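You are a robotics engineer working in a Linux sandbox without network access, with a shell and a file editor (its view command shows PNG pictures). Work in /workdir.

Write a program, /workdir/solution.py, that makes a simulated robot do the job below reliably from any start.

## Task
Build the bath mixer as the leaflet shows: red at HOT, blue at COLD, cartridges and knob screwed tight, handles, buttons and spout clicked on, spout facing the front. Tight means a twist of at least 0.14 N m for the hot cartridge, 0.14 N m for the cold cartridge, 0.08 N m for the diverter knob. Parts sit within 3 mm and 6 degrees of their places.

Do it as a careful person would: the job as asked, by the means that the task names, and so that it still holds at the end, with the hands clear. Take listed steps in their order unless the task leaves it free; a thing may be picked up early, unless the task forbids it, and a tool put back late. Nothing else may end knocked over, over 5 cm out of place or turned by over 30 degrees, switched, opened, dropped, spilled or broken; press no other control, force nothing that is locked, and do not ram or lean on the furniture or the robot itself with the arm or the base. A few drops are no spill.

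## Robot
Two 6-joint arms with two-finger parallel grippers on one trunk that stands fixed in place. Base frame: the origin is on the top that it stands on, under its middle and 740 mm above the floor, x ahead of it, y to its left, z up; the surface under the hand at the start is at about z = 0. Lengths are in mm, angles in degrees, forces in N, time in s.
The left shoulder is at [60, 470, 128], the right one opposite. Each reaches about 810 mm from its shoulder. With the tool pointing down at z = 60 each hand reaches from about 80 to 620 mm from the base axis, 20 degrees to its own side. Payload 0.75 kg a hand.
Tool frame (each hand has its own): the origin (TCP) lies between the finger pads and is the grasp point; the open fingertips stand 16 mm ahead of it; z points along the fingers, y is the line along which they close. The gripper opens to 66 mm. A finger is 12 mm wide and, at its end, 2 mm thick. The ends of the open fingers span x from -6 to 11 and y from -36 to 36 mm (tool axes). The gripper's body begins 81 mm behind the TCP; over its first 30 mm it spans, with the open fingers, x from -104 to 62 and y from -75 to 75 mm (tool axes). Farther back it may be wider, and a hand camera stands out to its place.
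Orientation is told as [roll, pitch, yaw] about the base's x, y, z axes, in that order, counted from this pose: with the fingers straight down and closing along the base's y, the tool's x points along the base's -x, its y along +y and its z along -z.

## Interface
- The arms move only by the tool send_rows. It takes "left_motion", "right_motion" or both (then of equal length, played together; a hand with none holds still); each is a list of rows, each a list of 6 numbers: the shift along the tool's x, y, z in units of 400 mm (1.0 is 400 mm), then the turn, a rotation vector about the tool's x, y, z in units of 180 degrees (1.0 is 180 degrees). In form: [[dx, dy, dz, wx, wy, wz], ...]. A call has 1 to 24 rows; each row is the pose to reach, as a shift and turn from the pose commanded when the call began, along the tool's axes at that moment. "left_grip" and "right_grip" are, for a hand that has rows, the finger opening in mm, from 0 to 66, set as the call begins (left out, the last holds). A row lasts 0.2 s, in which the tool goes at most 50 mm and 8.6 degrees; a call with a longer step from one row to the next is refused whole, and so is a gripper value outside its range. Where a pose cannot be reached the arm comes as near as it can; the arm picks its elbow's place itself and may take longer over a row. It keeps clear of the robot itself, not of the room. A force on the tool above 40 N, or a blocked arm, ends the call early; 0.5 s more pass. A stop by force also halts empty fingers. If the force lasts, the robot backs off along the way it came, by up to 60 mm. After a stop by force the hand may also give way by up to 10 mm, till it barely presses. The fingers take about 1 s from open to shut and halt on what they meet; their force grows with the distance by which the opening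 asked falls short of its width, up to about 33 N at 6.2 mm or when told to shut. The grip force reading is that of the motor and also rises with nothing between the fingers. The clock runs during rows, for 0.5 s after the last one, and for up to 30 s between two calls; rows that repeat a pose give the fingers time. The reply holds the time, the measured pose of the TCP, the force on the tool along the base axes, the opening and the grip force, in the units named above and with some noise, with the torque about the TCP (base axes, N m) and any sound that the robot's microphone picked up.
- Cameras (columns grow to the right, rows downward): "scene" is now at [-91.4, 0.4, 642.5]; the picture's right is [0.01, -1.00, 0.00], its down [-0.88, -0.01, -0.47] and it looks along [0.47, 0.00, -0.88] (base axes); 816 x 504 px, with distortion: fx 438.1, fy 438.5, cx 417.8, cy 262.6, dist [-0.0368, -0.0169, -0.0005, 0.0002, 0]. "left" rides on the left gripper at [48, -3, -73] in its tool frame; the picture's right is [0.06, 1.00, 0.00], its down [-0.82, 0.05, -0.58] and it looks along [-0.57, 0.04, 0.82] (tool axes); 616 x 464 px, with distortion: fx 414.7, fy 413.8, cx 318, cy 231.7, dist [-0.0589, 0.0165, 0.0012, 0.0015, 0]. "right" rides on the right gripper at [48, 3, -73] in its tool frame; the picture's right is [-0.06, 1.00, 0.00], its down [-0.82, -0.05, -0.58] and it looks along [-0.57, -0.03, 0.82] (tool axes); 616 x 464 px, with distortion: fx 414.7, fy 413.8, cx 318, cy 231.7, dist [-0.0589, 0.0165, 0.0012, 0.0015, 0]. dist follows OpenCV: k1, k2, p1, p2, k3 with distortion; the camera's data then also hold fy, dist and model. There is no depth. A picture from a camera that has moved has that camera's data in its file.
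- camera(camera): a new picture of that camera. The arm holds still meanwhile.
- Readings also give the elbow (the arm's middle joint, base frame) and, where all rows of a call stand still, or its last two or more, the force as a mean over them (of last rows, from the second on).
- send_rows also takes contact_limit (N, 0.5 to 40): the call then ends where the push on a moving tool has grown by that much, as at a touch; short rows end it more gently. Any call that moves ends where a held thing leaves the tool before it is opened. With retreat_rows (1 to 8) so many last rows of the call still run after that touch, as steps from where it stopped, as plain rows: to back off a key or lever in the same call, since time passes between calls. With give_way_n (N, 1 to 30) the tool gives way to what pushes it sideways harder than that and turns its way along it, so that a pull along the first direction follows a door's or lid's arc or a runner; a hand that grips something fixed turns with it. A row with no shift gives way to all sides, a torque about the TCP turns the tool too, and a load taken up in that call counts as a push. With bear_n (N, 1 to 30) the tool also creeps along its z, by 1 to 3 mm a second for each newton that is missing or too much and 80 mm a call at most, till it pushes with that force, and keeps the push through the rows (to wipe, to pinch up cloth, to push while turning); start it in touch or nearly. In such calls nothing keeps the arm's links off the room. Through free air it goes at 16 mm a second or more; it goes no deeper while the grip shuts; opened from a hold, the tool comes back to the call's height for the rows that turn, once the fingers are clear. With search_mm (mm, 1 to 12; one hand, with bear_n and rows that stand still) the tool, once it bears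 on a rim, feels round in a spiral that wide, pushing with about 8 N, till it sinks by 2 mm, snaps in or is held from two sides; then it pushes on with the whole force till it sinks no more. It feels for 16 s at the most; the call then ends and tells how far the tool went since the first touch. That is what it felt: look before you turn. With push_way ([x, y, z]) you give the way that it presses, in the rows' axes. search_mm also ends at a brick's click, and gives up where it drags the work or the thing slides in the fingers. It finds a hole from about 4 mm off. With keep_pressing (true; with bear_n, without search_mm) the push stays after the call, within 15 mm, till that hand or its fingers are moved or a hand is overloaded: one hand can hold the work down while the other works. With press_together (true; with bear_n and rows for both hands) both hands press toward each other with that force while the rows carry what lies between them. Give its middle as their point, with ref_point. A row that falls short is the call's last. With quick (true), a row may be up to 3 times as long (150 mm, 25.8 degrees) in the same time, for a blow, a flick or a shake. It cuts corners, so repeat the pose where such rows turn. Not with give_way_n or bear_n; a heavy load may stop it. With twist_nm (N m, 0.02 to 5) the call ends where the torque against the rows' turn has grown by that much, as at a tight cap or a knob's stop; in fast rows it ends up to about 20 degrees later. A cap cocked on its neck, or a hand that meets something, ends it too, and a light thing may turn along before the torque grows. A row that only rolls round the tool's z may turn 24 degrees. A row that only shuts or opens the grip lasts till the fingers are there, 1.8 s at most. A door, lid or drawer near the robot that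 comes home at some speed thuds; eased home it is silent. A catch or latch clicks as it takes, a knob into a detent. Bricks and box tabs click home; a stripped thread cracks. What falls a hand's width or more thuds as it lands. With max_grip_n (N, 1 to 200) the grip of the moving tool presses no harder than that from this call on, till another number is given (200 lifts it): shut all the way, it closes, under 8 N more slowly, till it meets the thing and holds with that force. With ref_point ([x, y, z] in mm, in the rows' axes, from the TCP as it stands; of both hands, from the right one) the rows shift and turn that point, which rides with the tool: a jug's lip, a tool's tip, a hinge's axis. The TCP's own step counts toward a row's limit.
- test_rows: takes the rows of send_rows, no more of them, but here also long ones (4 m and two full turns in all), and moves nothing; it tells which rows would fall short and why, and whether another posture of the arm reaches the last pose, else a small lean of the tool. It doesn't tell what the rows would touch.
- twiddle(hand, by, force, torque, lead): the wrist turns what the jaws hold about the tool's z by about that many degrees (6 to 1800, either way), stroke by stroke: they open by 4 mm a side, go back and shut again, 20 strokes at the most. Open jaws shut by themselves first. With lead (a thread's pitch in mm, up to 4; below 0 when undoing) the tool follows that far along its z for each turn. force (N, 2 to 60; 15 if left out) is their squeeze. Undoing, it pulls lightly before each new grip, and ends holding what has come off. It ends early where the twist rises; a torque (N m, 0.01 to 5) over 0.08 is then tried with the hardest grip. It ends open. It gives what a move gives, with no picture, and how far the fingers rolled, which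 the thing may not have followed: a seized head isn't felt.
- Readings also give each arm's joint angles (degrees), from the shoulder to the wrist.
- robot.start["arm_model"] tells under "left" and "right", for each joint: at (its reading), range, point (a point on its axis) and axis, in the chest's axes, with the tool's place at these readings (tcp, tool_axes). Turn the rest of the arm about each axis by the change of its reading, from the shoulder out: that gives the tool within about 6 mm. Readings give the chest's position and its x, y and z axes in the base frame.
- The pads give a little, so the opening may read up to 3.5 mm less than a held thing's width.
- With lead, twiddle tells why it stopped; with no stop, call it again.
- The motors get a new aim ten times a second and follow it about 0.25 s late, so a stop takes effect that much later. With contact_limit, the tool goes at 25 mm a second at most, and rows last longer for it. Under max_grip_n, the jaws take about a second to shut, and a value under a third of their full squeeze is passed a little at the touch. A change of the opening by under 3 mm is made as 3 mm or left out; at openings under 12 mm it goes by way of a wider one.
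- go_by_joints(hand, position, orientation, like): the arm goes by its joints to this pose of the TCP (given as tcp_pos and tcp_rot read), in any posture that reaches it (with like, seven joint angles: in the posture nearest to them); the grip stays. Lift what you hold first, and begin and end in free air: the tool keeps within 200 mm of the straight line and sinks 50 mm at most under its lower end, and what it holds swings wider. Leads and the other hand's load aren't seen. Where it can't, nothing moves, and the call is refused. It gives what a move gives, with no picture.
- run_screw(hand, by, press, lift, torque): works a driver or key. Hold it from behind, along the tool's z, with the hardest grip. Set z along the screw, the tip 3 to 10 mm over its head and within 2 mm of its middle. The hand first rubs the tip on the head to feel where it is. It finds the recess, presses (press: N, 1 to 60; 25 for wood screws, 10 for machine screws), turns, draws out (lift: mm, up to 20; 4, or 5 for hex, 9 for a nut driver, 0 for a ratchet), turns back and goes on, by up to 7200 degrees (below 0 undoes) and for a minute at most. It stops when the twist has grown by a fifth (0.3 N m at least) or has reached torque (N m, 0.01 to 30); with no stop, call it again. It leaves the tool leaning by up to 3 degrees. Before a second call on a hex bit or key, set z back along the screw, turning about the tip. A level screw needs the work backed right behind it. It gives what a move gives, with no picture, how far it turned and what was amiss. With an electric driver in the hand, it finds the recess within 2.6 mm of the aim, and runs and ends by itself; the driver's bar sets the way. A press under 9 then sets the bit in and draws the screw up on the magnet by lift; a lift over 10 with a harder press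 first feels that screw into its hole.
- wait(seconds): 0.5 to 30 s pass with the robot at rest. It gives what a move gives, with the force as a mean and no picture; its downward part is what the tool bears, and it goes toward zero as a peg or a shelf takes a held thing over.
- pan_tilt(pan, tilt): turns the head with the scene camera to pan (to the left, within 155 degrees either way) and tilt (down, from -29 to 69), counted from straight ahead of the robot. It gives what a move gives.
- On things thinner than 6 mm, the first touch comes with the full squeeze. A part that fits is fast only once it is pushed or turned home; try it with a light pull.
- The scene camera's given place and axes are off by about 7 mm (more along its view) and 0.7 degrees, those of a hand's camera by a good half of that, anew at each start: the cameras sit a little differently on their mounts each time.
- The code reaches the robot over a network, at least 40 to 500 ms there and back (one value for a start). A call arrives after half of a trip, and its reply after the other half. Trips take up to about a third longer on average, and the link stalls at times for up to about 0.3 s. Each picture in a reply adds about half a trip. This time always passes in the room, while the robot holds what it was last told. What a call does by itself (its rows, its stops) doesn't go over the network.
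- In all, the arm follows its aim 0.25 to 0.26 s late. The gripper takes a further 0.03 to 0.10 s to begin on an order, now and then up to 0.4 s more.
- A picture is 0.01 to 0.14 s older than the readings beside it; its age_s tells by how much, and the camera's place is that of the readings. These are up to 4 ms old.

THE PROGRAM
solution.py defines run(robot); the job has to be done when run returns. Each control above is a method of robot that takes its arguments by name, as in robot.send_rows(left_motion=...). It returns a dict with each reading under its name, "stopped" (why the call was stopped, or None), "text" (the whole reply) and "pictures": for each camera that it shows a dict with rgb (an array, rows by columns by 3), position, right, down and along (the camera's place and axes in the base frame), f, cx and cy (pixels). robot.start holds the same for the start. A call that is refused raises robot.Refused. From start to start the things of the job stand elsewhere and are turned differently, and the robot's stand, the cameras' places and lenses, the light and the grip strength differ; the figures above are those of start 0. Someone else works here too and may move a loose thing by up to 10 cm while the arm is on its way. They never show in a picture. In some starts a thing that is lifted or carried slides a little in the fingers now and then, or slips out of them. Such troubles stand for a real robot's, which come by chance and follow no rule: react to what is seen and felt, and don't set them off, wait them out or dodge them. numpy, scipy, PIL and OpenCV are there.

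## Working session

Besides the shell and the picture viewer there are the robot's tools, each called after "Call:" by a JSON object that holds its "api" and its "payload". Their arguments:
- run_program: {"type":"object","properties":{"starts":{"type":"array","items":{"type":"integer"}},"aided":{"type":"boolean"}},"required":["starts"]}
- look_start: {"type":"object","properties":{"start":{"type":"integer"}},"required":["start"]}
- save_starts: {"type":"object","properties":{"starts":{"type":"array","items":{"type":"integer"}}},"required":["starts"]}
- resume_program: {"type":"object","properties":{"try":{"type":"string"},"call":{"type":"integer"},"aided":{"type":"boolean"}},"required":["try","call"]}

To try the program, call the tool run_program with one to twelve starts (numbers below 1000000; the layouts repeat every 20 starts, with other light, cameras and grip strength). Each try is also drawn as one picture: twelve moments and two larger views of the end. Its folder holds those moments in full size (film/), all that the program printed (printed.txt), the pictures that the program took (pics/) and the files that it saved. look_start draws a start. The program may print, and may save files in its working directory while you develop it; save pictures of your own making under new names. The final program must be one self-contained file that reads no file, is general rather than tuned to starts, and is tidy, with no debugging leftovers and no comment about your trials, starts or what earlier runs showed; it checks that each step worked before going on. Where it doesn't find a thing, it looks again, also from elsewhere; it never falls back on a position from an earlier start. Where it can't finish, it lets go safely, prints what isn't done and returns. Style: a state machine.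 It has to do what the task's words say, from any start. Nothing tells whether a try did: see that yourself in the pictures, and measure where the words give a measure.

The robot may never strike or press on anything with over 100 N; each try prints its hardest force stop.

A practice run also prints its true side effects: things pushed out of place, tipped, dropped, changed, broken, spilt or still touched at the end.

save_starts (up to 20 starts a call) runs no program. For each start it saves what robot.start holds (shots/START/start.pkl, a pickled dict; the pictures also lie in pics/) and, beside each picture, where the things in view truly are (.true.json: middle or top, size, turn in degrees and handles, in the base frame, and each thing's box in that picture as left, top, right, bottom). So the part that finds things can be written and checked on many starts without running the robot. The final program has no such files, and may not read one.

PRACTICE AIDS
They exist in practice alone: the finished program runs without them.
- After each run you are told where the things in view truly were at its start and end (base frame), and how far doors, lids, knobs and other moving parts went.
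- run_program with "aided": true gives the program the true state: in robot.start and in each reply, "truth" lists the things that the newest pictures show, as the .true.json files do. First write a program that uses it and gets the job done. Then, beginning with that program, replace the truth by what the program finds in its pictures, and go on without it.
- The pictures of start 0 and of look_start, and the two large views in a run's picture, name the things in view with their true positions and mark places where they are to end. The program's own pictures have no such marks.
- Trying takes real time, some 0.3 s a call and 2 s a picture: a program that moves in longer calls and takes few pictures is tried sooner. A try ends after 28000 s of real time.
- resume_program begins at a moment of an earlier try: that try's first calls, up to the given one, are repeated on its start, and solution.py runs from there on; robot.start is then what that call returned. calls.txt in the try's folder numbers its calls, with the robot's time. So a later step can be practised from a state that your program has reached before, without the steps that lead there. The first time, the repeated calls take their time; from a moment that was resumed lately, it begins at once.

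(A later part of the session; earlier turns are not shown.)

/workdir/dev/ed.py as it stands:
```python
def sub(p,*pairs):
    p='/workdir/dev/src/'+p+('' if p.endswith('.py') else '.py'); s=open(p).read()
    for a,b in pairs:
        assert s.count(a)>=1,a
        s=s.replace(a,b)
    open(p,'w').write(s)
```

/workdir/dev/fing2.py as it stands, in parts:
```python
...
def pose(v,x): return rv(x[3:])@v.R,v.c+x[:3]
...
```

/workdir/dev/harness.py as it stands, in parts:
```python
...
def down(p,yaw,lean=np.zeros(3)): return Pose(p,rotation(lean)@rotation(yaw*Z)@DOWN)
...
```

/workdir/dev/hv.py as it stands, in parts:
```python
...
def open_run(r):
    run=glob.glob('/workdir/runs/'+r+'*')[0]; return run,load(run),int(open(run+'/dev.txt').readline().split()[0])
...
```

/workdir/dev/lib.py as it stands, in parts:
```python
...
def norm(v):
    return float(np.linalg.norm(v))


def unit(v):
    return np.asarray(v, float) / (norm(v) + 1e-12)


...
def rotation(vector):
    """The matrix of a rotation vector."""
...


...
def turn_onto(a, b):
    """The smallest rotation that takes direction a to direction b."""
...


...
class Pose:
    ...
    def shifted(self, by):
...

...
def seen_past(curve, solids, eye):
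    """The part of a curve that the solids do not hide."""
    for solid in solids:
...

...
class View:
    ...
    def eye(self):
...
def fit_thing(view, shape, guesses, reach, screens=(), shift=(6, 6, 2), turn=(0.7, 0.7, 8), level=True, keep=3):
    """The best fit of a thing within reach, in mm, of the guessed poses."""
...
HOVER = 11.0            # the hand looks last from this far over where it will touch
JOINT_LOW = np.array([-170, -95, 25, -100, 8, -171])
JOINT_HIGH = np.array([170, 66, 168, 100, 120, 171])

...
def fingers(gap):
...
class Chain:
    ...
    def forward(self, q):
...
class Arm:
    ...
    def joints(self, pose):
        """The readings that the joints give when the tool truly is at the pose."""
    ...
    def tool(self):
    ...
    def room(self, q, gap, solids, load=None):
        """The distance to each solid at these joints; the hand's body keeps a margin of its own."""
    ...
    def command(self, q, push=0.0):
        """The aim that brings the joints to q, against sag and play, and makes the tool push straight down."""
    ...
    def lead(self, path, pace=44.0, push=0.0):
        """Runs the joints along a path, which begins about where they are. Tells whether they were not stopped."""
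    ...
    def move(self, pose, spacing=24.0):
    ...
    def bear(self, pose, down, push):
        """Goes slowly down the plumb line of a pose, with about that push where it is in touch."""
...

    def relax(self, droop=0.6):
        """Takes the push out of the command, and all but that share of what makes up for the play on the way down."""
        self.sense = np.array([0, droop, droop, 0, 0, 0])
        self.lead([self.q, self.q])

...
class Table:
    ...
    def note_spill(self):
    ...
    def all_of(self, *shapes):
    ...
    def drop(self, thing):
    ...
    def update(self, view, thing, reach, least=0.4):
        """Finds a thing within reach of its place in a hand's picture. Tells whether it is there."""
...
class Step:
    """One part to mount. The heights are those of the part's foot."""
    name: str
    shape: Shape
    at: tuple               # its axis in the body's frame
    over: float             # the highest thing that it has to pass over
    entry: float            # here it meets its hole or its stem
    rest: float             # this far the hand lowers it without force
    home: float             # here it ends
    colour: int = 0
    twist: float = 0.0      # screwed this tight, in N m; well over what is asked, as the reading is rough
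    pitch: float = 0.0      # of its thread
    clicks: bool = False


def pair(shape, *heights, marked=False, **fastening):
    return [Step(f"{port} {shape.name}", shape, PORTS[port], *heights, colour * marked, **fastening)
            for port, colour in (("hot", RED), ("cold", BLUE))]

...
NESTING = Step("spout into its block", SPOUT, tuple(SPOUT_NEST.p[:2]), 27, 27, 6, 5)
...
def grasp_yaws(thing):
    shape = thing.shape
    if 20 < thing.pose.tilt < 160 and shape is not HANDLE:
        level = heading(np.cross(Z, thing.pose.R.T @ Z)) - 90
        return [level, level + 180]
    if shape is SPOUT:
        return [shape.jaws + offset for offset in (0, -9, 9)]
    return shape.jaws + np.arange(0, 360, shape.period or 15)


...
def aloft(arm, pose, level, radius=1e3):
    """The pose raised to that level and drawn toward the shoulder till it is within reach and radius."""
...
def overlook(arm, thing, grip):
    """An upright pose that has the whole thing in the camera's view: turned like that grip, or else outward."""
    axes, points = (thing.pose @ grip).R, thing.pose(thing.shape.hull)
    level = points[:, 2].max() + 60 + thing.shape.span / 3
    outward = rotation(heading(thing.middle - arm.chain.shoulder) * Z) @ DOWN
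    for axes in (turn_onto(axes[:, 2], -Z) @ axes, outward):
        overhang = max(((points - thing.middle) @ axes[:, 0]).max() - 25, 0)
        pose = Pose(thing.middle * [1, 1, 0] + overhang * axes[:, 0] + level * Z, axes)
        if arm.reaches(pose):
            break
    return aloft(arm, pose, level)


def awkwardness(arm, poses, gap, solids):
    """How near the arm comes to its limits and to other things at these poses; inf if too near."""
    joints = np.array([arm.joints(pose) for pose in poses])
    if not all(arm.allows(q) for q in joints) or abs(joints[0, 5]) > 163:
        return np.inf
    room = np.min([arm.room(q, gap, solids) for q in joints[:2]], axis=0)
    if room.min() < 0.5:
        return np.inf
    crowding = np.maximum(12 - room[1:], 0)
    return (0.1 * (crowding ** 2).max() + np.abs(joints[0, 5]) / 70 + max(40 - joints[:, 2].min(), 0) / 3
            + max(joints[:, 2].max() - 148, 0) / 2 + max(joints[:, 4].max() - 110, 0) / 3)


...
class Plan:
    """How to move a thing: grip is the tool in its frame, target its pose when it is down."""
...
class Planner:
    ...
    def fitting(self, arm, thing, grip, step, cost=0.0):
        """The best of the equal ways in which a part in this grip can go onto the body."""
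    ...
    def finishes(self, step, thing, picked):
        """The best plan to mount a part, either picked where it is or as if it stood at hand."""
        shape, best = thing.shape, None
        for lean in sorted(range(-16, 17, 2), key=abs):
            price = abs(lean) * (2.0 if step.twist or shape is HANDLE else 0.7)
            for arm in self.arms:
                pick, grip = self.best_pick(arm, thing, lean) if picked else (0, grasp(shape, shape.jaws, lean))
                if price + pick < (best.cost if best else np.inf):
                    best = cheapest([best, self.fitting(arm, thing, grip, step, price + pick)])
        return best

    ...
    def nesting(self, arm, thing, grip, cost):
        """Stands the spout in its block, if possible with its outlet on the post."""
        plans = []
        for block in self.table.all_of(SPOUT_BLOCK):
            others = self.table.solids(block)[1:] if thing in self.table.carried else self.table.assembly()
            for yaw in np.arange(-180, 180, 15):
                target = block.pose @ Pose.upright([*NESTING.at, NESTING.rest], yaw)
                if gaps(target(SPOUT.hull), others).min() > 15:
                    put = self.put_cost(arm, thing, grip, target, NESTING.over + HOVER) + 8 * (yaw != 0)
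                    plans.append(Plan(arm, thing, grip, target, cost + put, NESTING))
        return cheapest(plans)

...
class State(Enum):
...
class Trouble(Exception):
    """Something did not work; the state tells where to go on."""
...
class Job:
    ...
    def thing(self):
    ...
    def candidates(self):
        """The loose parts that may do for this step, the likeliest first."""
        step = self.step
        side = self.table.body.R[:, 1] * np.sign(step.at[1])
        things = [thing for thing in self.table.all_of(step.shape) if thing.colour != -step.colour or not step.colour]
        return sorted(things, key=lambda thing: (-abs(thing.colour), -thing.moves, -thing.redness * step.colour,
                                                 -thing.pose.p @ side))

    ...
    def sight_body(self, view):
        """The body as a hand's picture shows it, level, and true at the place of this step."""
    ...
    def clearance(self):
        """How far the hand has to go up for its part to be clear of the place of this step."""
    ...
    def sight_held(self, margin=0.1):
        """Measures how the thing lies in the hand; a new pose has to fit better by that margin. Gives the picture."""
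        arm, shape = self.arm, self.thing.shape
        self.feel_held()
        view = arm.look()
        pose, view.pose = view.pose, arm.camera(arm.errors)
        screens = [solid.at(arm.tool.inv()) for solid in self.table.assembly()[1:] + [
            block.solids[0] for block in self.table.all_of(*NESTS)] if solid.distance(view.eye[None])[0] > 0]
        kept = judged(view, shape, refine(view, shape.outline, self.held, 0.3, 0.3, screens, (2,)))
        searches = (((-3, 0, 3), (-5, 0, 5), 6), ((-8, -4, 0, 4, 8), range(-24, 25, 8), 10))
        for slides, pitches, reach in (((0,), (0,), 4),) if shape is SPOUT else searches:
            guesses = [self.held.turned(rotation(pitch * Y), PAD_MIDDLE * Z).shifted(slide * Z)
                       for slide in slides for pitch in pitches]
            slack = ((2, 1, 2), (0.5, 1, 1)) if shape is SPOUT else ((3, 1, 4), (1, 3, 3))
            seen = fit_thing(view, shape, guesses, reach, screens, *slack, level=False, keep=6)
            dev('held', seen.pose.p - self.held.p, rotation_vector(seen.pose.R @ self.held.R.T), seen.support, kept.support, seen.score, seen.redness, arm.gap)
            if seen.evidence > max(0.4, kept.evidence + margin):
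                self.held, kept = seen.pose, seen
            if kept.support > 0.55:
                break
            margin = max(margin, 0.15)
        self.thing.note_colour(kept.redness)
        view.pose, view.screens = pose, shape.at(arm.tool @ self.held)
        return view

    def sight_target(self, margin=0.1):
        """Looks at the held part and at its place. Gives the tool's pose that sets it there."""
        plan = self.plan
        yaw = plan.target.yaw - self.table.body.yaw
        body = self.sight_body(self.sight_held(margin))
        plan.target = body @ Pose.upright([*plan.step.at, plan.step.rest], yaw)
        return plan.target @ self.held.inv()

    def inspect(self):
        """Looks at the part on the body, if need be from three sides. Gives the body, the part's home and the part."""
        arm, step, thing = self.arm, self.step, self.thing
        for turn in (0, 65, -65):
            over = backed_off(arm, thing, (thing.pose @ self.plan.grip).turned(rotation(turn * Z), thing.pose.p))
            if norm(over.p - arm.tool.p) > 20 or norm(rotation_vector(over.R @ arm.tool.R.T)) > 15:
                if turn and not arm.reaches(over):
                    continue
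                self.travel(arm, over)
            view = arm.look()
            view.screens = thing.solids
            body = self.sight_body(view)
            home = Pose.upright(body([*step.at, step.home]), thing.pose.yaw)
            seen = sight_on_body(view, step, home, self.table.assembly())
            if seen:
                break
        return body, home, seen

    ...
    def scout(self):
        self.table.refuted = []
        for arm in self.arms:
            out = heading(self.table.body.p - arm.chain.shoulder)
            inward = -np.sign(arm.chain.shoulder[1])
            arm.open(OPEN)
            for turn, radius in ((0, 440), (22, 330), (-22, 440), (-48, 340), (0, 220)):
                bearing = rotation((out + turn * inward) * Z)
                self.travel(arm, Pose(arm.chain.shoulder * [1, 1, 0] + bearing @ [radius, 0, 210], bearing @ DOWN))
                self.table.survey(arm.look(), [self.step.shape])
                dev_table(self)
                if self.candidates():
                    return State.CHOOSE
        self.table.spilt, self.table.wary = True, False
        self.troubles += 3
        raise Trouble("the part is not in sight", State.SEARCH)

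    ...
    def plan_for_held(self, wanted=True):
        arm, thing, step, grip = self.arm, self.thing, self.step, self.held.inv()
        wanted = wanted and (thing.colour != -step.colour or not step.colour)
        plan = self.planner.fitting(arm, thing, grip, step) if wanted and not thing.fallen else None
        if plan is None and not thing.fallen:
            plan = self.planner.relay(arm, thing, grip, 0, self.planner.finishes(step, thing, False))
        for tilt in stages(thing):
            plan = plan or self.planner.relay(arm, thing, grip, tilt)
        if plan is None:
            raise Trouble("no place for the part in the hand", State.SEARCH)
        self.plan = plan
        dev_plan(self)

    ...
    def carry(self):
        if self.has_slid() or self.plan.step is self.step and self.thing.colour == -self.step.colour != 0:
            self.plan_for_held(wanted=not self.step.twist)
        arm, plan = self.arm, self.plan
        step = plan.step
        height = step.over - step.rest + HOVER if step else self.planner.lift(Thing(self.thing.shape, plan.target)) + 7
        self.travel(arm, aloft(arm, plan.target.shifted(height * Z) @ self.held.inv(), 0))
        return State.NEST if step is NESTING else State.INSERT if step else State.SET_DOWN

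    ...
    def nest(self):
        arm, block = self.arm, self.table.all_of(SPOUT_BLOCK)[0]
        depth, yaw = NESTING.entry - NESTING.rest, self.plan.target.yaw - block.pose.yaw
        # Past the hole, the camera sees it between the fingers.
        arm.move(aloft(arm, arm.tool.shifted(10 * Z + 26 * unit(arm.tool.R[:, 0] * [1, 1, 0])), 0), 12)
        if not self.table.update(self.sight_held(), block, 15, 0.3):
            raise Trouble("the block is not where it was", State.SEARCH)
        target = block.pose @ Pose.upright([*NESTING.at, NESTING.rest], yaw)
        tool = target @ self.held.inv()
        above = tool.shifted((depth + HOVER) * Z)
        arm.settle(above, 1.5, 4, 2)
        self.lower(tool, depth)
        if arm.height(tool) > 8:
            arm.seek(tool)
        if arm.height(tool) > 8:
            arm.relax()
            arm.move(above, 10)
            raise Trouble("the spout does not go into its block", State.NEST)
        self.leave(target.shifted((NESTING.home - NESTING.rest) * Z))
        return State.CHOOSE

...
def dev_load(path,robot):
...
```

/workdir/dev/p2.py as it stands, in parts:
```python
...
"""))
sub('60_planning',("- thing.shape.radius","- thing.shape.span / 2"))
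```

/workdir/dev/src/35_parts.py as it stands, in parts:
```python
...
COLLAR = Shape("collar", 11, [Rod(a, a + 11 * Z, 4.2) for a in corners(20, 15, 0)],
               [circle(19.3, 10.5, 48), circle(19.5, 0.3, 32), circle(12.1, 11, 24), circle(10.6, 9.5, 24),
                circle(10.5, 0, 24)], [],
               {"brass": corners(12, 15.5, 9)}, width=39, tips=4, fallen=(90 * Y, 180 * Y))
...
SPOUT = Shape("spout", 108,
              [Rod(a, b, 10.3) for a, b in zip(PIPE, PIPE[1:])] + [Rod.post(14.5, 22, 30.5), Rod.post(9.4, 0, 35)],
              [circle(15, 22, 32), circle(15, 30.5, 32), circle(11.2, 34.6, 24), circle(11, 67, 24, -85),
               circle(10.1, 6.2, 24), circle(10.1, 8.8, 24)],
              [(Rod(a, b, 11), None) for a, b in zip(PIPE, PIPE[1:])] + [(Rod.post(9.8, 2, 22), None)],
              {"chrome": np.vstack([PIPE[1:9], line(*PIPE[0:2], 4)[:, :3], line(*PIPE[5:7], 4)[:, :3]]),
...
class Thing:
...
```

```bash
cd /workdir/dev; cp src_045/35_parts.py src/35_parts.py; cat > p70.py <<'EOF'
from ed import sub
sub('40_arm',
('''JOINT_LOW = np.array([-170, -95, 25, -100, 8, -171])
JOINT_HIGH = np.array([170, 66, 168, 100, 120, 171])''','''JOINT_LOW = np.array([-170, -95, 25, -100, 8, -173])
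JOINT_HIGH = np.array([170, 66, 168, 100, 120, 173])'''),
('''    def relax(self, droop=0.6):
        """Takes the push out of the command, and all but that share of what makes up for the play on the way down."""
        self.sense = np.array([0, droop, droop, 0, 0, 0])
        self.lead([self.q, self.q])''','''    def relax(self, droop=0.6, push=0.0):
        """Leaves only that push in the command, and that share of what makes up for the play on the way down."""
        self.sense = np.array([0, droop, droop, 0, 0, 0])
        self.lead([self.q, self.q], push=push)'''))
sub('60_planning',
('for offset in (0, -9, 9)]','for offset in (0, -9, 9, -12, 12)]'),
('''    for axes in (turn_onto(axes[:, 2], -Z) @ axes, outward):
''','''    for axes in [rotation(turn * Z) @ turn_onto(axes[:, 2], -Z) @ axes for turn in (0, -10, 10)] + [outward]:
'''),
('abs(joints[0, 5]) > 163:','abs(joints[0, 5]) > 169:'),
('''    crowding = np.maximum(12 - room[1:], 0)
    return (0.1 * (crowding ** 2).max() + np.abs(joints[0, 5]) / 70 + max(40 - joints[:, 2].min(), 0) / 3
''','''    crowding, roll = np.maximum(12 - room[1:], 0), abs(joints[0, 5])
    return (0.1 * (crowding ** 2).max() + roll / 70 + max(roll - 163, 0) + max(40 - joints[:, 2].min(), 0) / 3
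'''),
('''                    plans.append(Plan(arm, thing, grip, target, cost + put, NESTING))''',
'''                    put += 6 * ((target @ grip).R[2, 0] < -0.3)     # from under the hand the camera sees little
                    plans.append(Plan(arm, thing, grip, target, cost + put, NESTING))'''))
sub('55_steps',
('''    clicks: bool = False

''','''    clicks: bool = False

    def takes(self, thing):
        return thing.shape is self.shape and thing.colour * self.colour >= 0

'''))
sub('70_job',
('''        things = [thing for thing in self.table.all_of(step.shape) if thing.colour != -step.colour or not step.colour]
        return sorted(things, key=lambda thing: (-abs(thing.colour), -thing.moves, -thing.redness * step.colour,
                                                 -thing.pose.p @ side))''',
'''        return sorted(filter(step.takes, self.table.loose), key=lambda thing: (
            -abs(thing.colour), -thing.moves, -thing.redness * step.colour, -thing.pose.p @ side))'''),
('''        for slides, pitches, reach in (((0,), (0,), 4),) if shape is SPOUT else searches:
''','''        slack = (3, 1, 4), (1, 3, 3)
        if shape is SPOUT and self.held.R[:, 2] @ view.pose.R[:, 2] < -0.55:
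            searches, slack = (((0,), (0,), 4),), ((2, 1, 2), (0.5, 1, 1))      # seen end on, it tells little
        for slides, pitches, reach in searches:
'''),
('''            slack = ((2, 1, 2), (0.5, 1, 1)) if shape is SPOUT else ((3, 1, 4), (1, 3, 3))
''',''),
('''        wanted = wanted and (thing.colour != -step.colour or not step.colour)
        plan = self.planner.fitting(arm, thing, grip, step) if wanted and not thing.fallen else None
''','''        wanted = wanted and step.takes(thing) and not thing.fallen
        plan = self.planner.fitting(arm, thing, grip, step) if wanted else None
'''),
('self.plan.step is self.step and self.thing.colour == -self.step.colour != 0:','self.plan.step is self.step and not self.step.takes(self.thing):'),
('''        self.table.refuted = []
        for arm in self.arms:
            out = heading''','''        for arm in self.arms:
            out = heading'''),
('''        self.table.spilt, self.table.wary = True, False
''','''        self.table.spilt, self.table.wary, self.table.refuted = True, False, []
'''),
('''        # Past the hole, the camera sees it between the fingers.
        arm.move(aloft(arm, arm.tool.shifted(10 * Z + 26 * unit(arm.tool.R[:, 0] * [1, 1, 0])), 0), 12)
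        if not self.table.update(self.sight_held(), block, 15, 0.3):
''','''        # The hand stands aside so that the camera sees the hole between the fingers.
        aside = np.interp(arm.tool.R[2, 0], (-0.6, 0, 0.6), (60, -10, 26)) * unit(arm.tool.R[:, 0] * [1, 1, 0])
        arm.move(aloft(arm, arm.tool.shifted(10 * Z + aside), 0), 12)
        if not self.table.update(self.sight_held(), block, 22, 0.3):
            self.table.drop(block)
'''),
('''        body = self.sight_body(self.sight_held(margin))
''','''        view = self.sight_held(margin)
        body = self.sight_body(view)
        if plan.step.shape is SPOUT and self.clearance() < 6:
            self.confirm_collar(view, body)
'''),
('''    def inspect(self):''','''    def confirm_collar(self, view, body):
        """The collar lies loose till the spout is through it. If it has been pushed aside, its step is open again."""
        step = next(step for step in self.steps if step.shape is COLLAR)
        home = body @ self.table.mounted[step].pose
        if fit_thing(view, COLLAR, [home], 6, view.screens, (4, 4, 1), keep=5).score < 0.2:
            del self.table.mounted[step]
            self.table.loose.append(Thing(COLLAR, home))
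            self.table.note_spill()
            raise Trouble("it has left its place", State.CHOOSE)

    def inspect(self):'''))
EOF
PYTHONPATH=. python3 p70.py && python3 build.py && export OMP_NUM_THREADS=1 && python3 t58.py 2>&1 | cut -c1-220; grep -n "class View" -A45 src/20_vision.py | head -80
```

```text
044_start75 0.2/0.85/0.82/b1.00(13) 0.5/0.88/0.45/b1.00(11) 0.7/0.86/0.52/b0.88(14)
044_start76 0.4/0.65/0.57/b0.86(14) 0.5/0.77/0.41/b0.91(12) 0.7/0.86/0.58/b0.82(14)
044_start77 1.0/0.76/0.76/b1.00(14) 0.9/0.86/0.53/b0.94(12) 1.0/0.90/0.67/b0.80(14)
044_start78 1.1/0.78/0.78/b1.00(13) 0.6/0.88/0.44/b0.88(12) 0.8/0.86/0.44/b0.83(12)
044_start79 1.0/0.86/0.81/b1.00(12) 1.0/0.88/0.88/b1.00(13) 0.9/0.83/0.79/b1.00(12) 1.0/0.86/0.86/b1.00(14) 3.3/0.42/0.23/b-1.00(0) 1.7/0.80/0.43/b0.87(14)
044_start80 1.5/0.84/0.84/b1.00(13) 3.5/0.54/0.44/b0.89(12) 0.6/0.80/0.50/b0.90(14)
044_start81 1.5/0.84/0.84/b1.00(13) 1.9/0.95/0.56/b1.00(12) 0.2/0.81/0.51/b0.81(14)
044_start82 1.2/0.65/0.43/b0.90(13) 1.0/0.79/0.60/b0.88(13) 0.9/0.86/0.56/b0.81(14)
044_start83 1.0/0.85/0.73/b1.00(12) 0.5/0.88/0.51/b0.92(12) 0.4/0.76/0.47/b0.80(14)
044_start84 1.7/0.90/0.79/b1.00(13) 0.1/0.90/0.53/b0.98(11) 0.5/0.78/0.49/b0.85(14)
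044_start85 2.1/0.62/0.31/b0.75(7) 1.1/0.88/0.31/b0.89(9) 1.0/0.65/0.27/b0.47(11)
044_start87 1.6/0.75/0.75/b1.00(14) 0.6/0.84/0.47/b0.94(11) 0.5/0.84/0.57/b0.86(14)
045_start14 0.2/0.78/0.73/b0.96(13) 1.6/0.83/0.76/b1.00(13) 1.6/0.81/0.81/b1.00(15) 2.4/0.43/0.26/b1.00(2) 0.1/0.81/0.60/b0.80(14)
/045_start3 1.9/0.86/0.84/b1.00(13) 1.0/0.85/0.57/b1.00(11) 0.9/0.91/0.73/b1.00(11) 1.2/0.88/0.51/b1.00(10) 0.8/0.86/0.53/b0.92(13)
/045_start6 2.1/0.23/0.11/b0.47(12) 2.3/0.37/0.11/b0.28(12) 2.1/0.32/0.09/b0.21(13) 2.5/0.34/0.10/b0.21(13) 2.9/0.36/0.16/b0.36(11) 2.8/0.29/0.12/b0.33(12) 2.2/0.37/0.11/b0.16(14) 2.0/0.53/0.00/b0.00(14) 3.7/0.39/0.00/b0
/045_start8 1.7/0.75/0.62/b1.00(10) 1.8/0.79/0.79/b1.00(14) 1.0/0.88/0.51/b1.00(12) 1.1/0.80/0.49/b0.97(14)
24:class View:
25-    """A picture with the pose of its camera (x right, y down, z along)."""
26-
27-    def __init__(self, picture, table=None):
28-        self.rgb = np.asarray(picture["rgb"])
29-        self.height, self.width = self.rgb.shape[:2]
30-        self.smooth = cv2.GaussianBlur(self.rgb.astype(np.float32), (0, 0), 0.8)
31-        axes = np.array([picture["right"], picture["down"], picture["along"]], float).T
32-        self.pose = Pose(picture["position"], orthonormal(axes))
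33-        self.focal = np.array([picture["f"], picture.get("fy", picture["f"])], float)
34-        self.centre = np.array([picture["cx"], picture["cy"]], float) - 0.5
35-        self.dist = np.array(picture.get("dist", np.zeros(5)), float)
36-        self.clear = np.ones((self.height, self.width), bool)
37-        self.table = table_colour(self.smooth) if table is None else table
38-        self.screens = []       # what stands between the camera and the table
39-        self._paints, self._energy = None, {}
40-
41-    @property
42-    def eye(self):
43-        return self.pose.p
44-
45-    def project(self, points):
46-        local = (np.asarray(points, float) - self.pose.p) @ self.pose.R
47-        depth = np.maximum(local[..., 2], 1.0)
48-        x, y = np.clip(local[..., 0] / depth, -1.6, 1.6), np.clip(local[..., 1] / depth, -1.6, 1.6)
49-        r2 = np.minimum(x * x + y * y, 2.0)
50-        k1, k2, p1, p2, k3 = self.dist
51-        radial = 1 + r2 * (k1 + r2 * (k2 + r2 * k3))
52-        bent = [x * radial + 2 * p1 * x * y + p2 * (r2 + 2 * x * x),
53-                y * radial + p1 * (r2 + 2 * y * y) + 2 * p2 * x * y]
54-        return np.stack(bent, -1) * self.focal + self.centre
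55-
56-    def rays(self, pixels):
57-        flat = (np.array(pixels, float).reshape(-1, 1, 2) - self.centre) / self.focal
58-        if not len(flat):
59-            return np.zeros((0, 3))
60-        flat = cv2.undistortPoints(flat, np.eye(3), self.dist).reshape(-1, 2)
61-        return np.c_[flat, np.ones(len(flat))] @ self.pose.R.T
62-
63-    def on_level(self, pixels, z):
64-        """Where the rays of these pixels meet the level z."""
65-        rays = self.rays(pixels)
66-        return self.eye + rays * ((z - self.eye[2]) / np.minimum(rays[:, 2], -1e-3))[:, None]
67-
68-    def scale(self, point):
69-        """Pixels to a mm at that point."""
```

```bash
cd /workdir/dev; cat > p71.py <<'EOF'
from ed import sub
sub('36_finding',
('''    seeds = seen_past(seeds[np.isfinite(seeds[:, 5])], screens, view.eye)
''','''    steep = np.linalg.norm(points - view.eye, axis=1) < 1.8 * view.eye[2]
    seeds = seen_past(seeds[steep & np.isfinite(seeds[:, 5])], screens, view.eye)
'''))
EOF
PYTHONPATH=. python3 p71.py && python3 build.py && export OMP_NUM_THREADS=1 && (time python3 t63.py 2>&1 | tail -15 | cut -c1-200); python3 build.py dev 045_start3:904_SCREW; cat build.py; ls /workdir/runs/045_start3/ck | sort -n | sed -n '/^904/,+3p'
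```

```text
23 5s
cartridge block 23 [0.62 0.67 0.74] err [1. 3.]
spout block 23 [0.35 0.45 0.56] err [2. 3.]
spout 22 [0.3  0.34 0.41] err [4. 6.]
cartridge 46 [0.54 0.57 0.62] err [2. 5.]
button 46 [0.72 0.75 0.8 ] err [1. 4.]
collar 23 [0.75 0.77 0.83] err [1. 2.]
diverter knob 23 [0.66 0.67 0.75] err [2. 3.]
valve seat 46 [0.64 0.69 0.76] err [2. 4.]
shroud 46 [0.57 0.64 0.75] err [2. 4.]
handle 45 [0.32 0.46 0.59] err [2. 4.]
[('78', ['handle']), ('87', ['spout'])]
[]
/workdir/runs/045_start3/ck/904_SCREW.ck
"""build.py            -> lib.py
build.py final      -> self-contained solution.py
build.py dev [checkpoint|-] [until] -> solution.py stub running lib with dev hooks
build.py eN.py      -> stub + experiment"""
import glob,sys,os,re
d=os.path.dirname(os.path.abspath(__file__))
src='\n\n'.join(open(f).read() for f in sorted(glob.glob(d+'/src/*.py')))
open(d+'/lib.py','w').write(src.replace('#D ','')+'\n\n'+open(d+'/devhooks.py').read())
head="import sys\nsys.path.insert(0,'/workdir/dev')\nfrom lib import *\n"
a=sys.argv[1:]+[None]*3
if a[0]=='final': open(d+'/../solution.py','w').write(re.sub(r'^ *#D .*\n','',src,flags=re.M))
elif a[0]=='dev':
    ck=None
    if a[1] and a[1]!='-': r,n=a[1].split(':'); ck=sorted(glob.glob(f'/workdir/runs/{r}*/ck/{n}*.ck'),key=os.path.getmtime)[0]; print(ck)
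    open(d+'/../solution.py','w').write(head+f"def run(robot): dev_run(robot,{ck!r},{a[2]})\n")
elif a[0]: open(d+'/../solution.py','w').write(head+open(d+'/'+a[0]).read())
904_SCREW.ck
915_RELEASE.ck
918_CHECK.ck
927_SEARCH.ck
real	1m3.590s
user	2m2.030s
sys	0m1.700s
```

```bash
cd /workdir/dev; python3 build.py dev 045_start3:904_SCREW 7; cat ../solution.py; grep -n "^90[0-9] \|^91[0-8] " /workdir/runs/045_start3/dev.txt | cut -c1-140; sed -n '900,906p' /workdir/runs/045_start3/calls.txt | cut -c1-150
```

```text
/workdir/runs/045_start3/ck/904_SCREW.ck
import sys
sys.path.insert(0,'/workdir/dev')
from lib import *
def run(robot): dev_run(robot,'/workdir/runs/045_start3/ck/904_SCREW.ck',7)
631:900 lowered [-1.8 1.4 6.0] 9.0 11.2
632:901 held [0.2 0.0 -0.1] [-0.0 0.4 -0.1] 0.66 0.65 0.44 0.00 25.7
633:901 body [-0.0 -0.4 0.5] -0.05 0.84 114
634:901 inserted [-1.8 1.8 6.4] 6.4 
635:902 reply t 1609.4 [4.4 6.7 4.3] 26.1 the right tool went since the first touch: [0.8, -2.9, -6.7] | stopped in row 3 (right hand): it s
636:904 held [-0.7 0.2 -0.3] [-0.4 -2.2 -0.4] 0.70 0.58 0.44 0.00 26.1
637:904 body [-0.2 -0.8 0.5] -0.20 0.80 114
638:904 inserted [-0.0 -0.4 0.1] 0.06 
639:904 -- SCREW diverter knob t 1610.6
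640:908 stroke 2130.0 -0.02 [-0.6 0.8 11.1] 26.4 None
641:915 PRINT diverter knob: the part slipped out of the hand
642:915 -- RELEASE diverter knob t 1633.0
643:918 -- CHECK diverter knob t 1636.5
900 1602.9 s send_rows
901 1603.0 s camera
902 1609.4 s send_rows
903 1610.6 s send_rows
904 1610.6 s camera
905 1613.0 s send_rows
906 1614.2 s send_rows
```

Call:
{"api": "resume_program", "payload": {"try": "045_start3", "call": 904}}

```text
start 3: the program ran to its end; ended at 1842 s after 167 calls; force stops 0; side effects: wj hot shroud on the floor; picture: runs/047_start3/film.png
truly, at the start (base frame, mm): valve seat middle [279.0, 541.0, 6.0], turned -140.0 degrees; valve shroud middle [563.0, 231.0, 14.0], turned -9.0 degrees; valve seat middle [139.0, -9.0, 6.0], turned 147.0 degrees; valve shroud middle [234.0, 350.0, 14.0], turned 127.0 degrees; spout collar middle [185.0, -162.0, 6.0], turned 178.0 degrees; hot cartridge middle [397.0, 417.0, 35.0], turned -91.0 degrees; hot cross handle middle [303.0, 245.0, 14.0], turned -79.0 degrees; hot index button middle [395.0, 312.0, 20.0], turned -91.0 degrees; cold cartridge middle [396.0, 362.0, 35.0], turned -91.0 degrees; cold cross handle middle [104.0, 180.0, 14.0], turned -84.0 degrees; cold index button middle [394.0, 267.0, 20.0], turned -91.0 degrees; bath spout middle [331.0, -281.0, 62.0], turned -79.0 degrees; diverter knob middle [85.0, -318.0, 15.0], turned 81.0 degrees; spout block middle [333.0, -280.0, 36.0], turned -79.0 degrees; cartridge block middle [395.0, 342.0, 9.0], turned -91.0 degrees; mixer leaflet middle [545.0, -91.0, 133.0], turned -84.0 degrees
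truly, at the end (base frame, mm): valve seat middle [308.0, -91.0, 59.0], turned -27.0 degrees; valve shroud middle [307.0, 90.0, 92.0], turned 133.0 degrees; spout collar middle [185.0, -162.0, 6.0], turned 178.0 degrees; hot cross handle middle [308.0, 89.0, 122.0], turned -91.0 degrees; hot index button middle [395.0, 312.0, 20.0], turned -91.0 degrees; cold cartridge middle [280.0, -25.0, 35.0], turned -174.0 degrees; cold cross handle middle [104.0, 180.0, 14.0], turned -84.0 degrees; cold index button middle [394.0, 267.0, 20.0], turned -91.0 degrees; bath spout middle [331.0, -281.0, 62.0], turned -79.0 degrees; diverter knob middle [363.0, -1.0, 85.0], turned -32.0 degrees; cartridge block middle [395.0, 342.0, 9.0], turned -91.0 degrees
diverter knob: mounted
hot handle: mounted
The mixer is built.
```

```bash
cd /workdir/dev; grep "stroke\|PRINT" /workdir/runs/047_start3/dev.txt | cut -c1-140; grep tighten /workdir/runs/047_start3/dev.txt | tail -3; cp -r src src_047; python3 build.py dev
```

```text
908 stroke 2130.0 0.01 [-1.1 0.2 8.6] 26.4 None
915 stroke 1881.1 0.02 [0.1 -0.4 1.4] 26.4 None
923 stroke 1580.9 0.00 [0.2 -0.2 0.7] 26.4 None
929 stroke 1281.1 0.06 [0.5 -0.5 -1.5] 26.1 None
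938 stroke 981.7 0.01 [-0.0 -0.1 -1.5] 26.4 None
948 stroke 681.6 0.04 [0.3 0.0 3.3] 26.4 None
955 stroke 382.2 0.04 [0.3 -0.6 0.9] 26.4 None
961 stroke 81.6 0.05 [-0.7 1.1 -0.0] 26.4 None
1033 PRINT diverter knob: mounted
1068 PRINT hot handle: mounted
1071 PRINT The mixer is built.
1023 tighten 130.4 0.12 0.16 26.1 
1024 tighten 132.6 0.16 0.16 26.1 
1025 tighten 133.9 0.18 0.16 26.1 
```

```bash
cd /workdir/dev; cat rw.py; python3 rw.py 047_start3 905 918 | cut -c1-230; cat t59.py
```

```text
"""rw.py run k0 k1: one line per call"""
from hv import *
run,L,n0=open_run(sys.argv[1])
for k in range(int(sys.argv[2]),int(sys.argv[3])+1):
    n,kw,r,tag=L[k-n0]
    if n!='send_rows': print(k,n,kw); continue
    s='left' if 'left_motion' in kw else 'right'
    o={a:b for a,b in kw.items() if 'motion' not in a}
    print(k,len(kw[s+'_motion']),np.array(r[s+'_tcp_pos']),np.array(r[s+'_tcp_rot']),'F',np.array(r[s+'_wrist_force']),'M',r[s+'_moment'][2],'g',r[s+'_finger_gap'],r[s+'_gripper_force'],*['%s=%s'%(a[-6:],b) for a,b in o.items()],(r['stopped'] or '')[:60],*[l for l in r['text'].split('\n') if l.startswith('heard')])
905 7 [366.8  -7.5 106.9] [  0.8   1.9 166.4] F [ 4.4  5.7 -6.5] M -0.03 g 26.1 29.1 
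906 1 [366.7  -7.4 112. ] [  0.3   2.1 166.4] F [12.1 17.7  1.1] M 0.02 g 26.4 15.3 grip_n=15 t_grip=0.0 
907 3 [366.7  -7.4 112. ] [  0.3   2.1 166.4] F [11.2 18.5  1. ] M 0.02 g 26.4 15.4 
908 12 [366.9  -7.3 115.3] [  2.1  -0.8 -82.5] F [ 3.6  6.6 -2.5] M 0.01 g 26.4 15.3 ist_nm=0.12 
909 1 [367.2  -7.5 115.4] [  2.2  -0.9 -82.6] F [2.1 3.7 1.2] M 0.01 g 40.3 0.2 t_grip=40.0 
910 14 [367.5  -6.7 116.1] [   1.7    1.7 -143.3] F [12.8 19.2  4. ] M -0.02 g 40.3 0.1 
911 2 [368.   -7.2 107.8] [   1.3   -1.9 -142.7] F [-11.8 -18.   -4.2] M -0.01 g 40.3 0.1 
912 2 [367.8  -7.3 108.3] [   1.3   -2.  -142.7] F [6.1 8.8 1.7] M -0.05 g 40.3 0.0 
913 1 [367.5  -7.4 108.5] [   1.5   -2.1 -142.7] F [ -8.6 -14.9  -0.5] M 0.01 g 26.4 12.7 grip_n=15 t_grip=0.0 
914 3 [367.5  -7.4 108.5] [   1.5   -2.1 -142.7] F [ -9.9 -14.7  -0.6] M -0.02 g 26.4 12.5 
915 14 [368.   -7.8 107.6] [ -1.   -2.2 -83. ] F [ -6.7 -11.2  -0.7] M 0.02 g 26.4 13.0 ist_nm=0.12 
916 1 [367.8  -7.8 107.5] [ -1.   -2.1 -83.1] F [ 0.4  1.5 -0.6] M 0.0 g 40.3 0.1 t_grip=40.0 
917 14 [368.1  -7.6 108.3] [   1.4   -1.9 -143.9] F [ -7.6 -14.5  -6.2] M -0.02 g 40.3 0.0 
918 2 [367.2  -7.3 103.6] [   1.5   -2.2 -142.6] F [3.3 5.3 3.8] M 0.02 g 40.3 0.1 
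import glob,re,sys,numpy as np
rows=[]
for run in sorted(r for p in sys.argv[1].split(',') for r in glob.glob('/workdir/runs/'+p+'*')):
    try: lines=open(run+'/dev.txt').read().splitlines()
    except: continue
    cur=None
    for l in lines:
        if ' plan ' in l: q=re.findall(r'\[([^\]]*)\]',l); elb=float(q[3].split()[2]) if len(q)>3 else 0
        if '-- SCREW' in l: cur=[run[-11:],l.split()[4],elb,[]]; rows.append(cur)
        if ' stroke ' in l and cur: cur[3].append(float(re.findall(r'\[([^\]]*)\]',l)[0].split()[2]))
for kind in('knob','cartridge'):
    g=[r for r in rows if r[1]==kind and r[3]]; print(kind,len(g),np.percentile([r[3][0] for r in g],[0,10,50,90,100]))
    for r in sorted(g,key=lambda r:r[2]):
        if r[2]<50 or max(r[3])>2.5: print(*r)
```

```bash
cd /workdir/dev; python3 rw.py 045_start3 893 909 | cut -c1-260; python3 - <<'EOF'
from hv import *
run,L,n0=open_run('045_start3')
for k in (902,903):
    n,kw,r,tag=L[k-n0]; print(k,kw); print([l for l in r['text'].split('\n') if not l.startswith(('left_','right_','chest','head'))])
job=dev_load(run+'/ck/904_SCREW.ck',None)[0]; a=job.arm
print(a.q,a.aim,a.sense)
for s in (0,0.6,1,1.5):
    a.sense=np.array([0,s,s,0,0,0])
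    print(s,[ (a.chain.forward(a.command(a.q,p)).p-a.chain.forward(a.q).p).round(1) for p in (0,2,4)])
EOF
```

```text
893 2 [366.8  -6.8 117.9] [  3.1   1.1 166.1] F [15.7 25.1  4. ] M 0.0 g 25.7 29.3 
894 2 [371.2  -6.6 119.8] [  2.9   1.2 165.8] F [-12.3 -19.8  -5.7] M -0.05 g 25.7 28.6 
895 3 [366.   -5.9 119.6] [  2.9   1.3 166.2] F [14.4 25.1  4.5] M -0.03 g 25.7 28.9 
896 3 [365.6  -5.  119.5] [  2.7   1.1 166.1] F [-0.4 -1.7 -3.4] M -0.04 g 25.7 29.0 
897 4 [365.9  -4.3 116.2] [  2.5   1.2 166. ] F [ 9.3 13.5  4.4] M -0.01 g 25.7 28.9 
898 3 [366.1  -4.4 114. ] [  2.5   1.1 166. ] F [ 5.4 10.8  5.8] M -0.01 g 25.7 28.4 
899 2 [366.   -4.5 114. ] [  2.3   1.2 166. ] F [11.2 18.6 10. ] M -0.03 g 25.7 28.6 
900 4 [366.   -4.6 114. ] [  2.3   1.2 166.1] F [ 8.4 12.  11.2] M -0.02 g 25.7 28.9 
901 camera {'camera': 'right'}
902 3 [366.9  -7.6 107.1] [  0.9   1.8 166.3] F [4.4 6.7 4.3] M -0.02 g 26.1 29.2 bear_n=10 rch_mm=4 sh_way=[-0.02201788037451655, 0.004392425790457383, 0.9997479279995977] stopped in row 3 (right hand): it sank and bears again, or i
903 3 [366.9  -7.6 107.1] [  0.9   1.8 166.3] F [4.5 7.2 4.1] M -0.01 g 26.1 29.3 
904 camera {'camera': 'right'}
905 7 [366.8  -7.6 107. ] [  0.8   1.9 166.4] F [14.1 21.8 -1.8] M 0.0 g 26.1 29.6 
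906 1 [366.6  -7.3 112.4] [  0.3   2.1 166.4] F [12.  19.3  0.4] M 0.01 g 26.4 15.5 grip_n=15 t_grip=0.0 
907 3 [366.6  -7.3 112.4] [  0.3   2.1 166.4] F [12.  18.1  1.1] M 0.01 g 26.4 15.0 
908 12 [367.4  -6.6 117.7] [  2.3  -0.6 -82.3] F [11.8 17.2  2.6] M -0.02 g 26.4 15.5 ist_nm=0.12 
909 1 [366.9  -6.3 117.8] [  2.2  -0.5 -82.5] F [1.  0.3 0.2] M -0.01 g 40.3 0.1 t_grip=40.0 
902 {'right_motion': [[0.0, 0.0, 0.0, 0.0, 0.0, 0.0], [0.0, 0.0, 0.0, 0.0, 0.0, 0.0], [0.0, 0.0, 0.0, 0.0, 0.0, 0.0]], 'bear_n': 10, 'search_mm': 4, 'push_way': [-0.02201788037451655, 0.004392425790457383, 0.9997479279995977]}
['time_s: 1609.4', "right joints allow a turn about the tool's z of: [280.0, -60.0]", 'the right tool went since the first touch: [0.8, -2.9, -6.7]', 'stopped in row 3 (right hand): it sank and bears again, or is held from two sides; the commanded pose is now the measured one']
903 {'right_motion': [[0.0, 0.0, 0.0, 0.0, 0.0, 0.0], [0.0, 0.0, 0.0, 0.0, 0.0, 0.0], [0.0, 0.0, 0.0, 0.0, 0.0, 0.0]]}
['time_s: 1610.6', "right joints allow a turn about the tool's z of: [280.0, -60.0]"]
[  57.15   45.61   42.22   -2.     92.43 -109.22] [  57.15   45.61   42.22   -2.     92.43 -109.22] [ 1. -1.  1. -1. -1. -1.]
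0 [array([ 1.1,  1.7, 15.1]), array([ 0.9,  1.3, 12.3]), array([0.6, 1. , 9.6])]
0.6 [array([0.6, 0.9, 8.3]), array([0.4, 0.6, 6.4]), array([0.2, 0.3, 4.5])]
1 [array([0.2, 0.3, 3.9]), array([0.1, 0.1, 2.5]), array([-0.1, -0.1,  1.1])]
1.5 [array([-0.3, -0.5, -1.7]), array([-0.4, -0.6, -2.5]), array([-0.5, -0.7, -3.2])]
```

```bash
cd /workdir/dev; PYTHONPATH=. python3 -c "
from ed import sub
sub('70_job',('arm.bear(arm.tool, 1, 2)','arm.relax(1, 2)'))"; python3 build.py dev 045_start3:904_SCREW 5; python3 - <<'EOF'
from hv import *
job=dev_load('/workdir/runs/045_start3/ck/904_SCREW.ck',None)[0]; print([s.name for s in job.steps])
EOF
```

```text
/workdir/runs/045_start3/ck/904_SCREW.ck
['hot valve seat', 'cold valve seat', 'hot cartridge', 'cold cartridge', 'hot shroud', 'diverter knob', 'hot handle', 'cold handle', 'hot button', 'cold button', 'collar', 'spout']
```

```bash
cd /workdir/dev; python3 build.py dev 045_start3:904_SCREW 6; grep "PRINT\|SKIP\|skip" /workdir/runs/045_start3/dev.txt | cut -c1-120 | head -40; cat e48.py
```

```text
/workdir/runs/045_start3/ck/904_SCREW.ck
39 PRINT hot valve seat: the part slipped out of the hand
71 PRINT hot valve seat: mounted
92 PRINT cold valve seat: the part slipped out of the hand
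211 PRINT cold valve seat: mounted
231 PRINT hot cartridge: the part slipped out of the hand
243 PRINT hot cartridge: the part is not on the body
264 PRINT hot cartridge: the part slipped out of the hand
385 PRINT hot cartridge: mounted
439 PRINT cold cartridge: the part slipped out of the hand
451 PRINT cold cartridge: mounted
459 PRINT hot shroud: the part is not as it was seen
478 PRINT hot shroud: the part slipped out of the hand
594 PRINT hot shroud: mounted
647 PRINT cold shroud: the part slipped out of the hand
657 PRINT cold shroud: the part is not as it was seen
699 PRINT cold shroud: the part is not in sight
727 PRINT cold shroud: the part is not under the hand
731 PRINT cold shroud: the part is not as it was seen
759 PRINT cold shroud: the part is not under the hand
771 PRINT cold shroud: the part is not under the hand
781 PRINT cold shroud: the part is not as it was seen
809 PRINT cold shroud: the part is not under the hand
813 PRINT cold shroud: the part is not as it was seen
827 PRINT cold shroud: the part is not under the hand
832 PRINT cold shroud: the part is not as it was seen
856 PRINT diverter knob: the part slipped out of the hand
915 PRINT diverter knob: the part slipped out of the hand
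927 PRINT diverter knob: the part is not on the body
974 PRINT diverter knob: the part is not as it was seen
1024 PRINT diverter knob: the part is not as it was seen
1056 PRINT diverter knob: the part is not as it was seen
1104 PRINT diverter knob: the part is not as it was seen
1154 PRINT diverter knob: the part is not as it was seen
1186 PRINT diverter knob: the part is not as it was seen
1213 PRINT diverter knob: the part is not as it was seen
1261 PRINT diverter knob: the part is not as it was seen
1292 PRINT diverter knob: no hand can take the part
1483 PRINT hot handle: the part slipped out of the hand
1520 PRINT hot handle: mounted
1542 PRINT cold handle: the part slipped out of the hand
import lib, builtins
lib.MOST_TROUBLES=14
class Slippy(Job):
    """practice harness: lets each part fall once on its way, and skips a step that fails"""
    def carry(self):
        if self.step.name in self.fell or self.troubles>lib.MOST_TROUBLES or self.plan.step is not self.step and self.rng.random()<.5: return super().carry()
        self.fell.add(self.step.name); whole=lib.route; rest=[]
        def cut(arm,goal,solids,load=None):
            legs=whole(arm,goal,solids,load)
            if load is None or legs is None: return legs
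            path=[q for leg in legs for q in leg]; k=self.rng.integers(1,max(len(path)-1,2)); rest.extend(path[k:k+2])
            return [path[:k]]
        lib.route=cut
        try: super().carry()
        finally: lib.route=whole
        arm=self.arm; aims=[arm.aim]
        for q in rest: aims+=arm.rows(aims[-1],arm.command(q),32)
        dev('DROP',(arm.tool@self.held).p); arm.send(aims[1:8] or aims,66); arm.shut(); self.feel_held()
    def finish(self):
        if self.step and self.held is None:
            print('SKIP',self.step.name); gone=self.step
            self.steps=[s for s in self.steps if s in self.table.mounted or s is not gone and not(s.at==gone.at and gone.shape in (CARTRIDGE,HANDLE))]
            self.troubles=0; self.placed=False; return State.CHOOSE
        return super().finish()
def run(robot):
    from base import Log
    robot=lib._DEV['robot']=Log(robot); job=Slippy(robot); job.fell=set()
    job.rng=np.random.default_rng(int(abs(robot.start['left_tcp_pos'][0])*10))
    lib.print=lambda *a,**k:(builtins.print(*a,**k),None if k else dev('PRINT',*a))
    job.run()
```

```bash
cd /workdir/dev; awk '$1>=385 && $1<=452' /workdir/runs/045_start3/dev.txt | cut -c1-200; python3 t53.py 045_start3 "cold cartridge" 385 470 | cut -c1-160
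```

```text
385 body [-0.3 -0.2 0.8] 0.02 0.83 191
385 check [-0.3 0.3 0.5] -19.7 0.85 0.85 0.35 True
385 PRINT hot cartridge: mounted
385 -- CHOOSE cold cartridge t 684.1
385 plan left None 1.55 [387.9 368.2 6.0] [150.0 -20.0 0.0] [-18.0 10.0 115.0 1.0 56.0 -15.0] [-79.0 36.0 74.0 1.0 72.0 13.0] lean 0.00 tilt 0.02 0.00
385 -- APPROACH cold cartridge t 684.1
390 seen [-0.4 -0.5 0.9] 0.50 0.85 0.85 -0.07
390 lies 0.16 1.74 0:1.69 94:0.35 94:0.33
390 plan left None 1.56 [387.5 367.6 6.9] [150.0 -20.0 0.0] [-18.0 10.0 115.0 1.0 57.0 -15.0] [-79.0 36.0 74.0 1.0 72.0 13.0] lean 0.00 tilt 0.00 0.00
390 -- GRASP cold cartridge t 692.0
392 seen [0.3 0.0 -0.2] -0.00 0.82 0.82 -0.14
394 at grasp [-0.1 -0.6 0.4]
396 grip 23.1 29.1
398 held [-0.2 0.1 0.3] [0.0 0.3 0.3] 0.80 0.81 0.80 -0.29 23.1
398 -- CARRY cold cartridge t 701.6
401 -- SET_DOWN cold cartridge t 710.9
402 held [0.0 0.0 0.0] [-0.0 0.1 0.2] 0.80 0.80 0.80 -0.32 23.1
407 lined up [-0.4 -0.3 6.0]
408 lowered [-0.7 0.2 3.7] 0.00 4.2
409 lowered [-0.5 0.6 1.1] 0.00 5.3
410 lowered [-0.5 0.6 1.1] 0.00 5.9
411 lowered [-0.4 0.3 1.1] 4.5 7.7
412 lowered [-0.4 0.2 1.1] 9.0 13.9
415 -- CHOOSE cold cartridge t 726.4
415 plan right cold cartridge 1.14 [149.6 -19.9 -0.0] [301.4 -83.8 72.0] [77.0 27.0 90.0 -1.0 66.0 -14.0] [56.0 22.0 82.0 -1.0 78.0 -15.0] lean 0.00 tilt 0.00 0.00
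415 -- APPROACH cold cartridge t 726.4
422 seen [-1.2 -1.2 -1.1] 0.12 0.89 0.89 -0.25
422 lies 0.12 1.90 0:1.88 95:0.43 95:0.40
422 plan right cold cartridge 1.14 [148.5 -21.1 -1.1] [301.4 -83.8 72.0] [77.0 27.0 90.0 -1.0 66.0 -14.0] [56.0 22.0 82.0 -1.0 78.0 -15.0] lean 0.00 tilt 0.00 0.00
422 -- GRASP cold cartridge t 748.7
424 seen [0.7 -0.8 0.6] -0.06 0.88 0.87 -0.27
431 at grasp [0.8 -0.1 1.5]
433 grip 23.1 29.0
435 held [0.2 0.0 -0.1] [0.1 0.4 -0.0] 0.89 0.83 0.89 -0.29 23.1
435 -- CARRY cold cartridge t 762.9
436 DROP [281.4 -71.9 98.3]
439 PRINT cold cartridge: the part slipped out of the hand
439 -- RELEASE cold cartridge t 770.2
442 -- CHECK cold cartridge t 774.3
443 body [-0.3 -0.0 0.5] -0.04 0.82 398
447 body [0.0 0.4 0.5] -0.00 0.82 187
451 body [-0.2 -0.6 0.4] 0.01 0.81 186
451 check [0.0 0.0 0.0] -20.0 0.00 0.00 0.00 True
451 PRINT cold cartridge: mounted
451 -- CHOOSE hot shroud t 787.1
385 cold cartridge [396. 362.  35.] {'yaw': -91.0, 'tilt': 0, 'foot_top_z': [6.0, 64.0]}
397 cold cartridge [398. 361.  58.] {'yaw': -91.0, 'tilt': 0, 'foot_top_z': [29.0, 87.0]}
399 cold cartridge [398. 362. 197.] {'yaw': -91.0, 'tilt': 0, 'foot_top_z': [168.0, 226.0]}
400 cold cartridge [157. -27. 197.] {'yaw': 180.0, 'tilt': 0, 'foot_top_z': [168.0, 226.0]}
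401 cold cartridge [157. -27.  49.] {'yaw': 180.0, 'tilt': 0, 'foot_top_z': [20.0, 78.0]}
403 cold cartridge [156. -26.  43.] {'yaw': 180.0, 'tilt': 0, 'foot_top_z': [14.0, 72.0]}
404 cold cartridge [156. -26.  40.] {'yaw': 180.0, 'tilt': 1, 'foot_top_z': [11.0, 69.0]}
405 cold cartridge [157. -28.  37.] {'yaw': 180.0, 'tilt': 1, 'foot_top_z': [8.0, 67.0]}
406 cold cartridge [157. -23.  31.] {'yaw': 180.0, 'tilt': 0, 'foot_top_z': [2.0, 60.0]}
407 cold cartridge [156. -26.  35.] {'yaw': 180.0, 'tilt': 0, 'foot_top_z': [6.0, 64.0]}
408 cold cartridge [156. -26.  32.] {'yaw': 180.0, 'tilt': 0, 'foot_top_z': [2.0, 61.0]}
409 cold cartridge [156. -26.  29.] {'yaw': 180.0, 'tilt': 0, 'foot_top_z': [0.0, 58.0]}
434 cold cartridge [155. -26.  40.] {'yaw': 180.0, 'tilt': 0, 'foot_top_z': [11.0, 69.0]}
436 cold cartridge [289. -78. 127.] {'yaw': 163.0, 'tilt': 1, 'foot_top_z': [98.0, 156.0]}
437 cold cartridge [263. -31.  34.] {'yaw': -145.0, 'tilt': 96, 'foot_top_z': [12.0, 56.0]}
```

Call:
{"api": "resume_program", "payload": {"try": "045_start3", "call": 904}}

```text
start 3: the program ran to its end; ended at 1734 s after 74 calls; force stops 0; side effects: wj hot shroud on the floor; picture: runs/048_start3/film.png
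truly, at the start (base frame, mm): valve seat middle [279.0, 541.0, 6.0], turned -140.0 degrees; valve shroud middle [563.0, 231.0, 14.0], turned -9.0 degrees; valve seat middle [139.0, -9.0, 6.0], turned 147.0 degrees; valve shroud middle [234.0, 350.0, 14.0], turned 127.0 degrees; spout collar middle [185.0, -162.0, 6.0], turned 178.0 degrees; hot cartridge middle [397.0, 417.0, 35.0], turned -91.0 degrees; hot cross handle middle [303.0, 245.0, 14.0], turned -79.0 degrees; hot index button middle [395.0, 312.0, 20.0], turned -91.0 degrees; cold cartridge middle [396.0, 362.0, 35.0], turned -91.0 degrees; cold cross handle middle [104.0, 180.0, 14.0], turned -84.0 degrees; cold index button middle [394.0, 267.0, 20.0], turned -91.0 degrees; bath spout middle [331.0, -281.0, 62.0], turned -79.0 degrees; diverter knob middle [85.0, -318.0, 15.0], turned 81.0 degrees; spout block middle [333.0, -280.0, 36.0], turned -79.0 degrees; cartridge block middle [395.0, 342.0, 9.0], turned -91.0 degrees; mixer leaflet middle [545.0, -91.0, 133.0], turned -84.0 degrees
truly, at the end (base frame, mm): valve seat middle [308.0, -91.0, 59.0], turned -27.0 degrees; valve shroud middle [307.0, 89.0, 92.0], turned 133.0 degrees; spout collar middle [185.0, -162.0, 6.0], turned 178.0 degrees; hot cartridge middle [308.0, 89.0, 95.0], turned -20.0 degrees; hot cross handle middle [303.0, 247.0, 14.0], turned -87.0 degrees; hot index button middle [395.0, 312.0, 20.0], turned -91.0 degrees; cold cartridge middle [280.0, -25.0, 35.0], turned -174.0 degrees; cold cross handle middle [104.0, 180.0, 14.0], turned -84.0 degrees; cold index button middle [394.0, 267.0, 20.0], turned -91.0 degrees; bath spout middle [331.0, -281.0, 62.0], turned -79.0 degrees; diverter knob middle [362.0, -1.0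, 85.0], turned -139.0 degrees; cartridge block middle [395.0, 342.0, 9.0], turned -91.0 degrees
diverter knob: mounted
The mixer is built.
```

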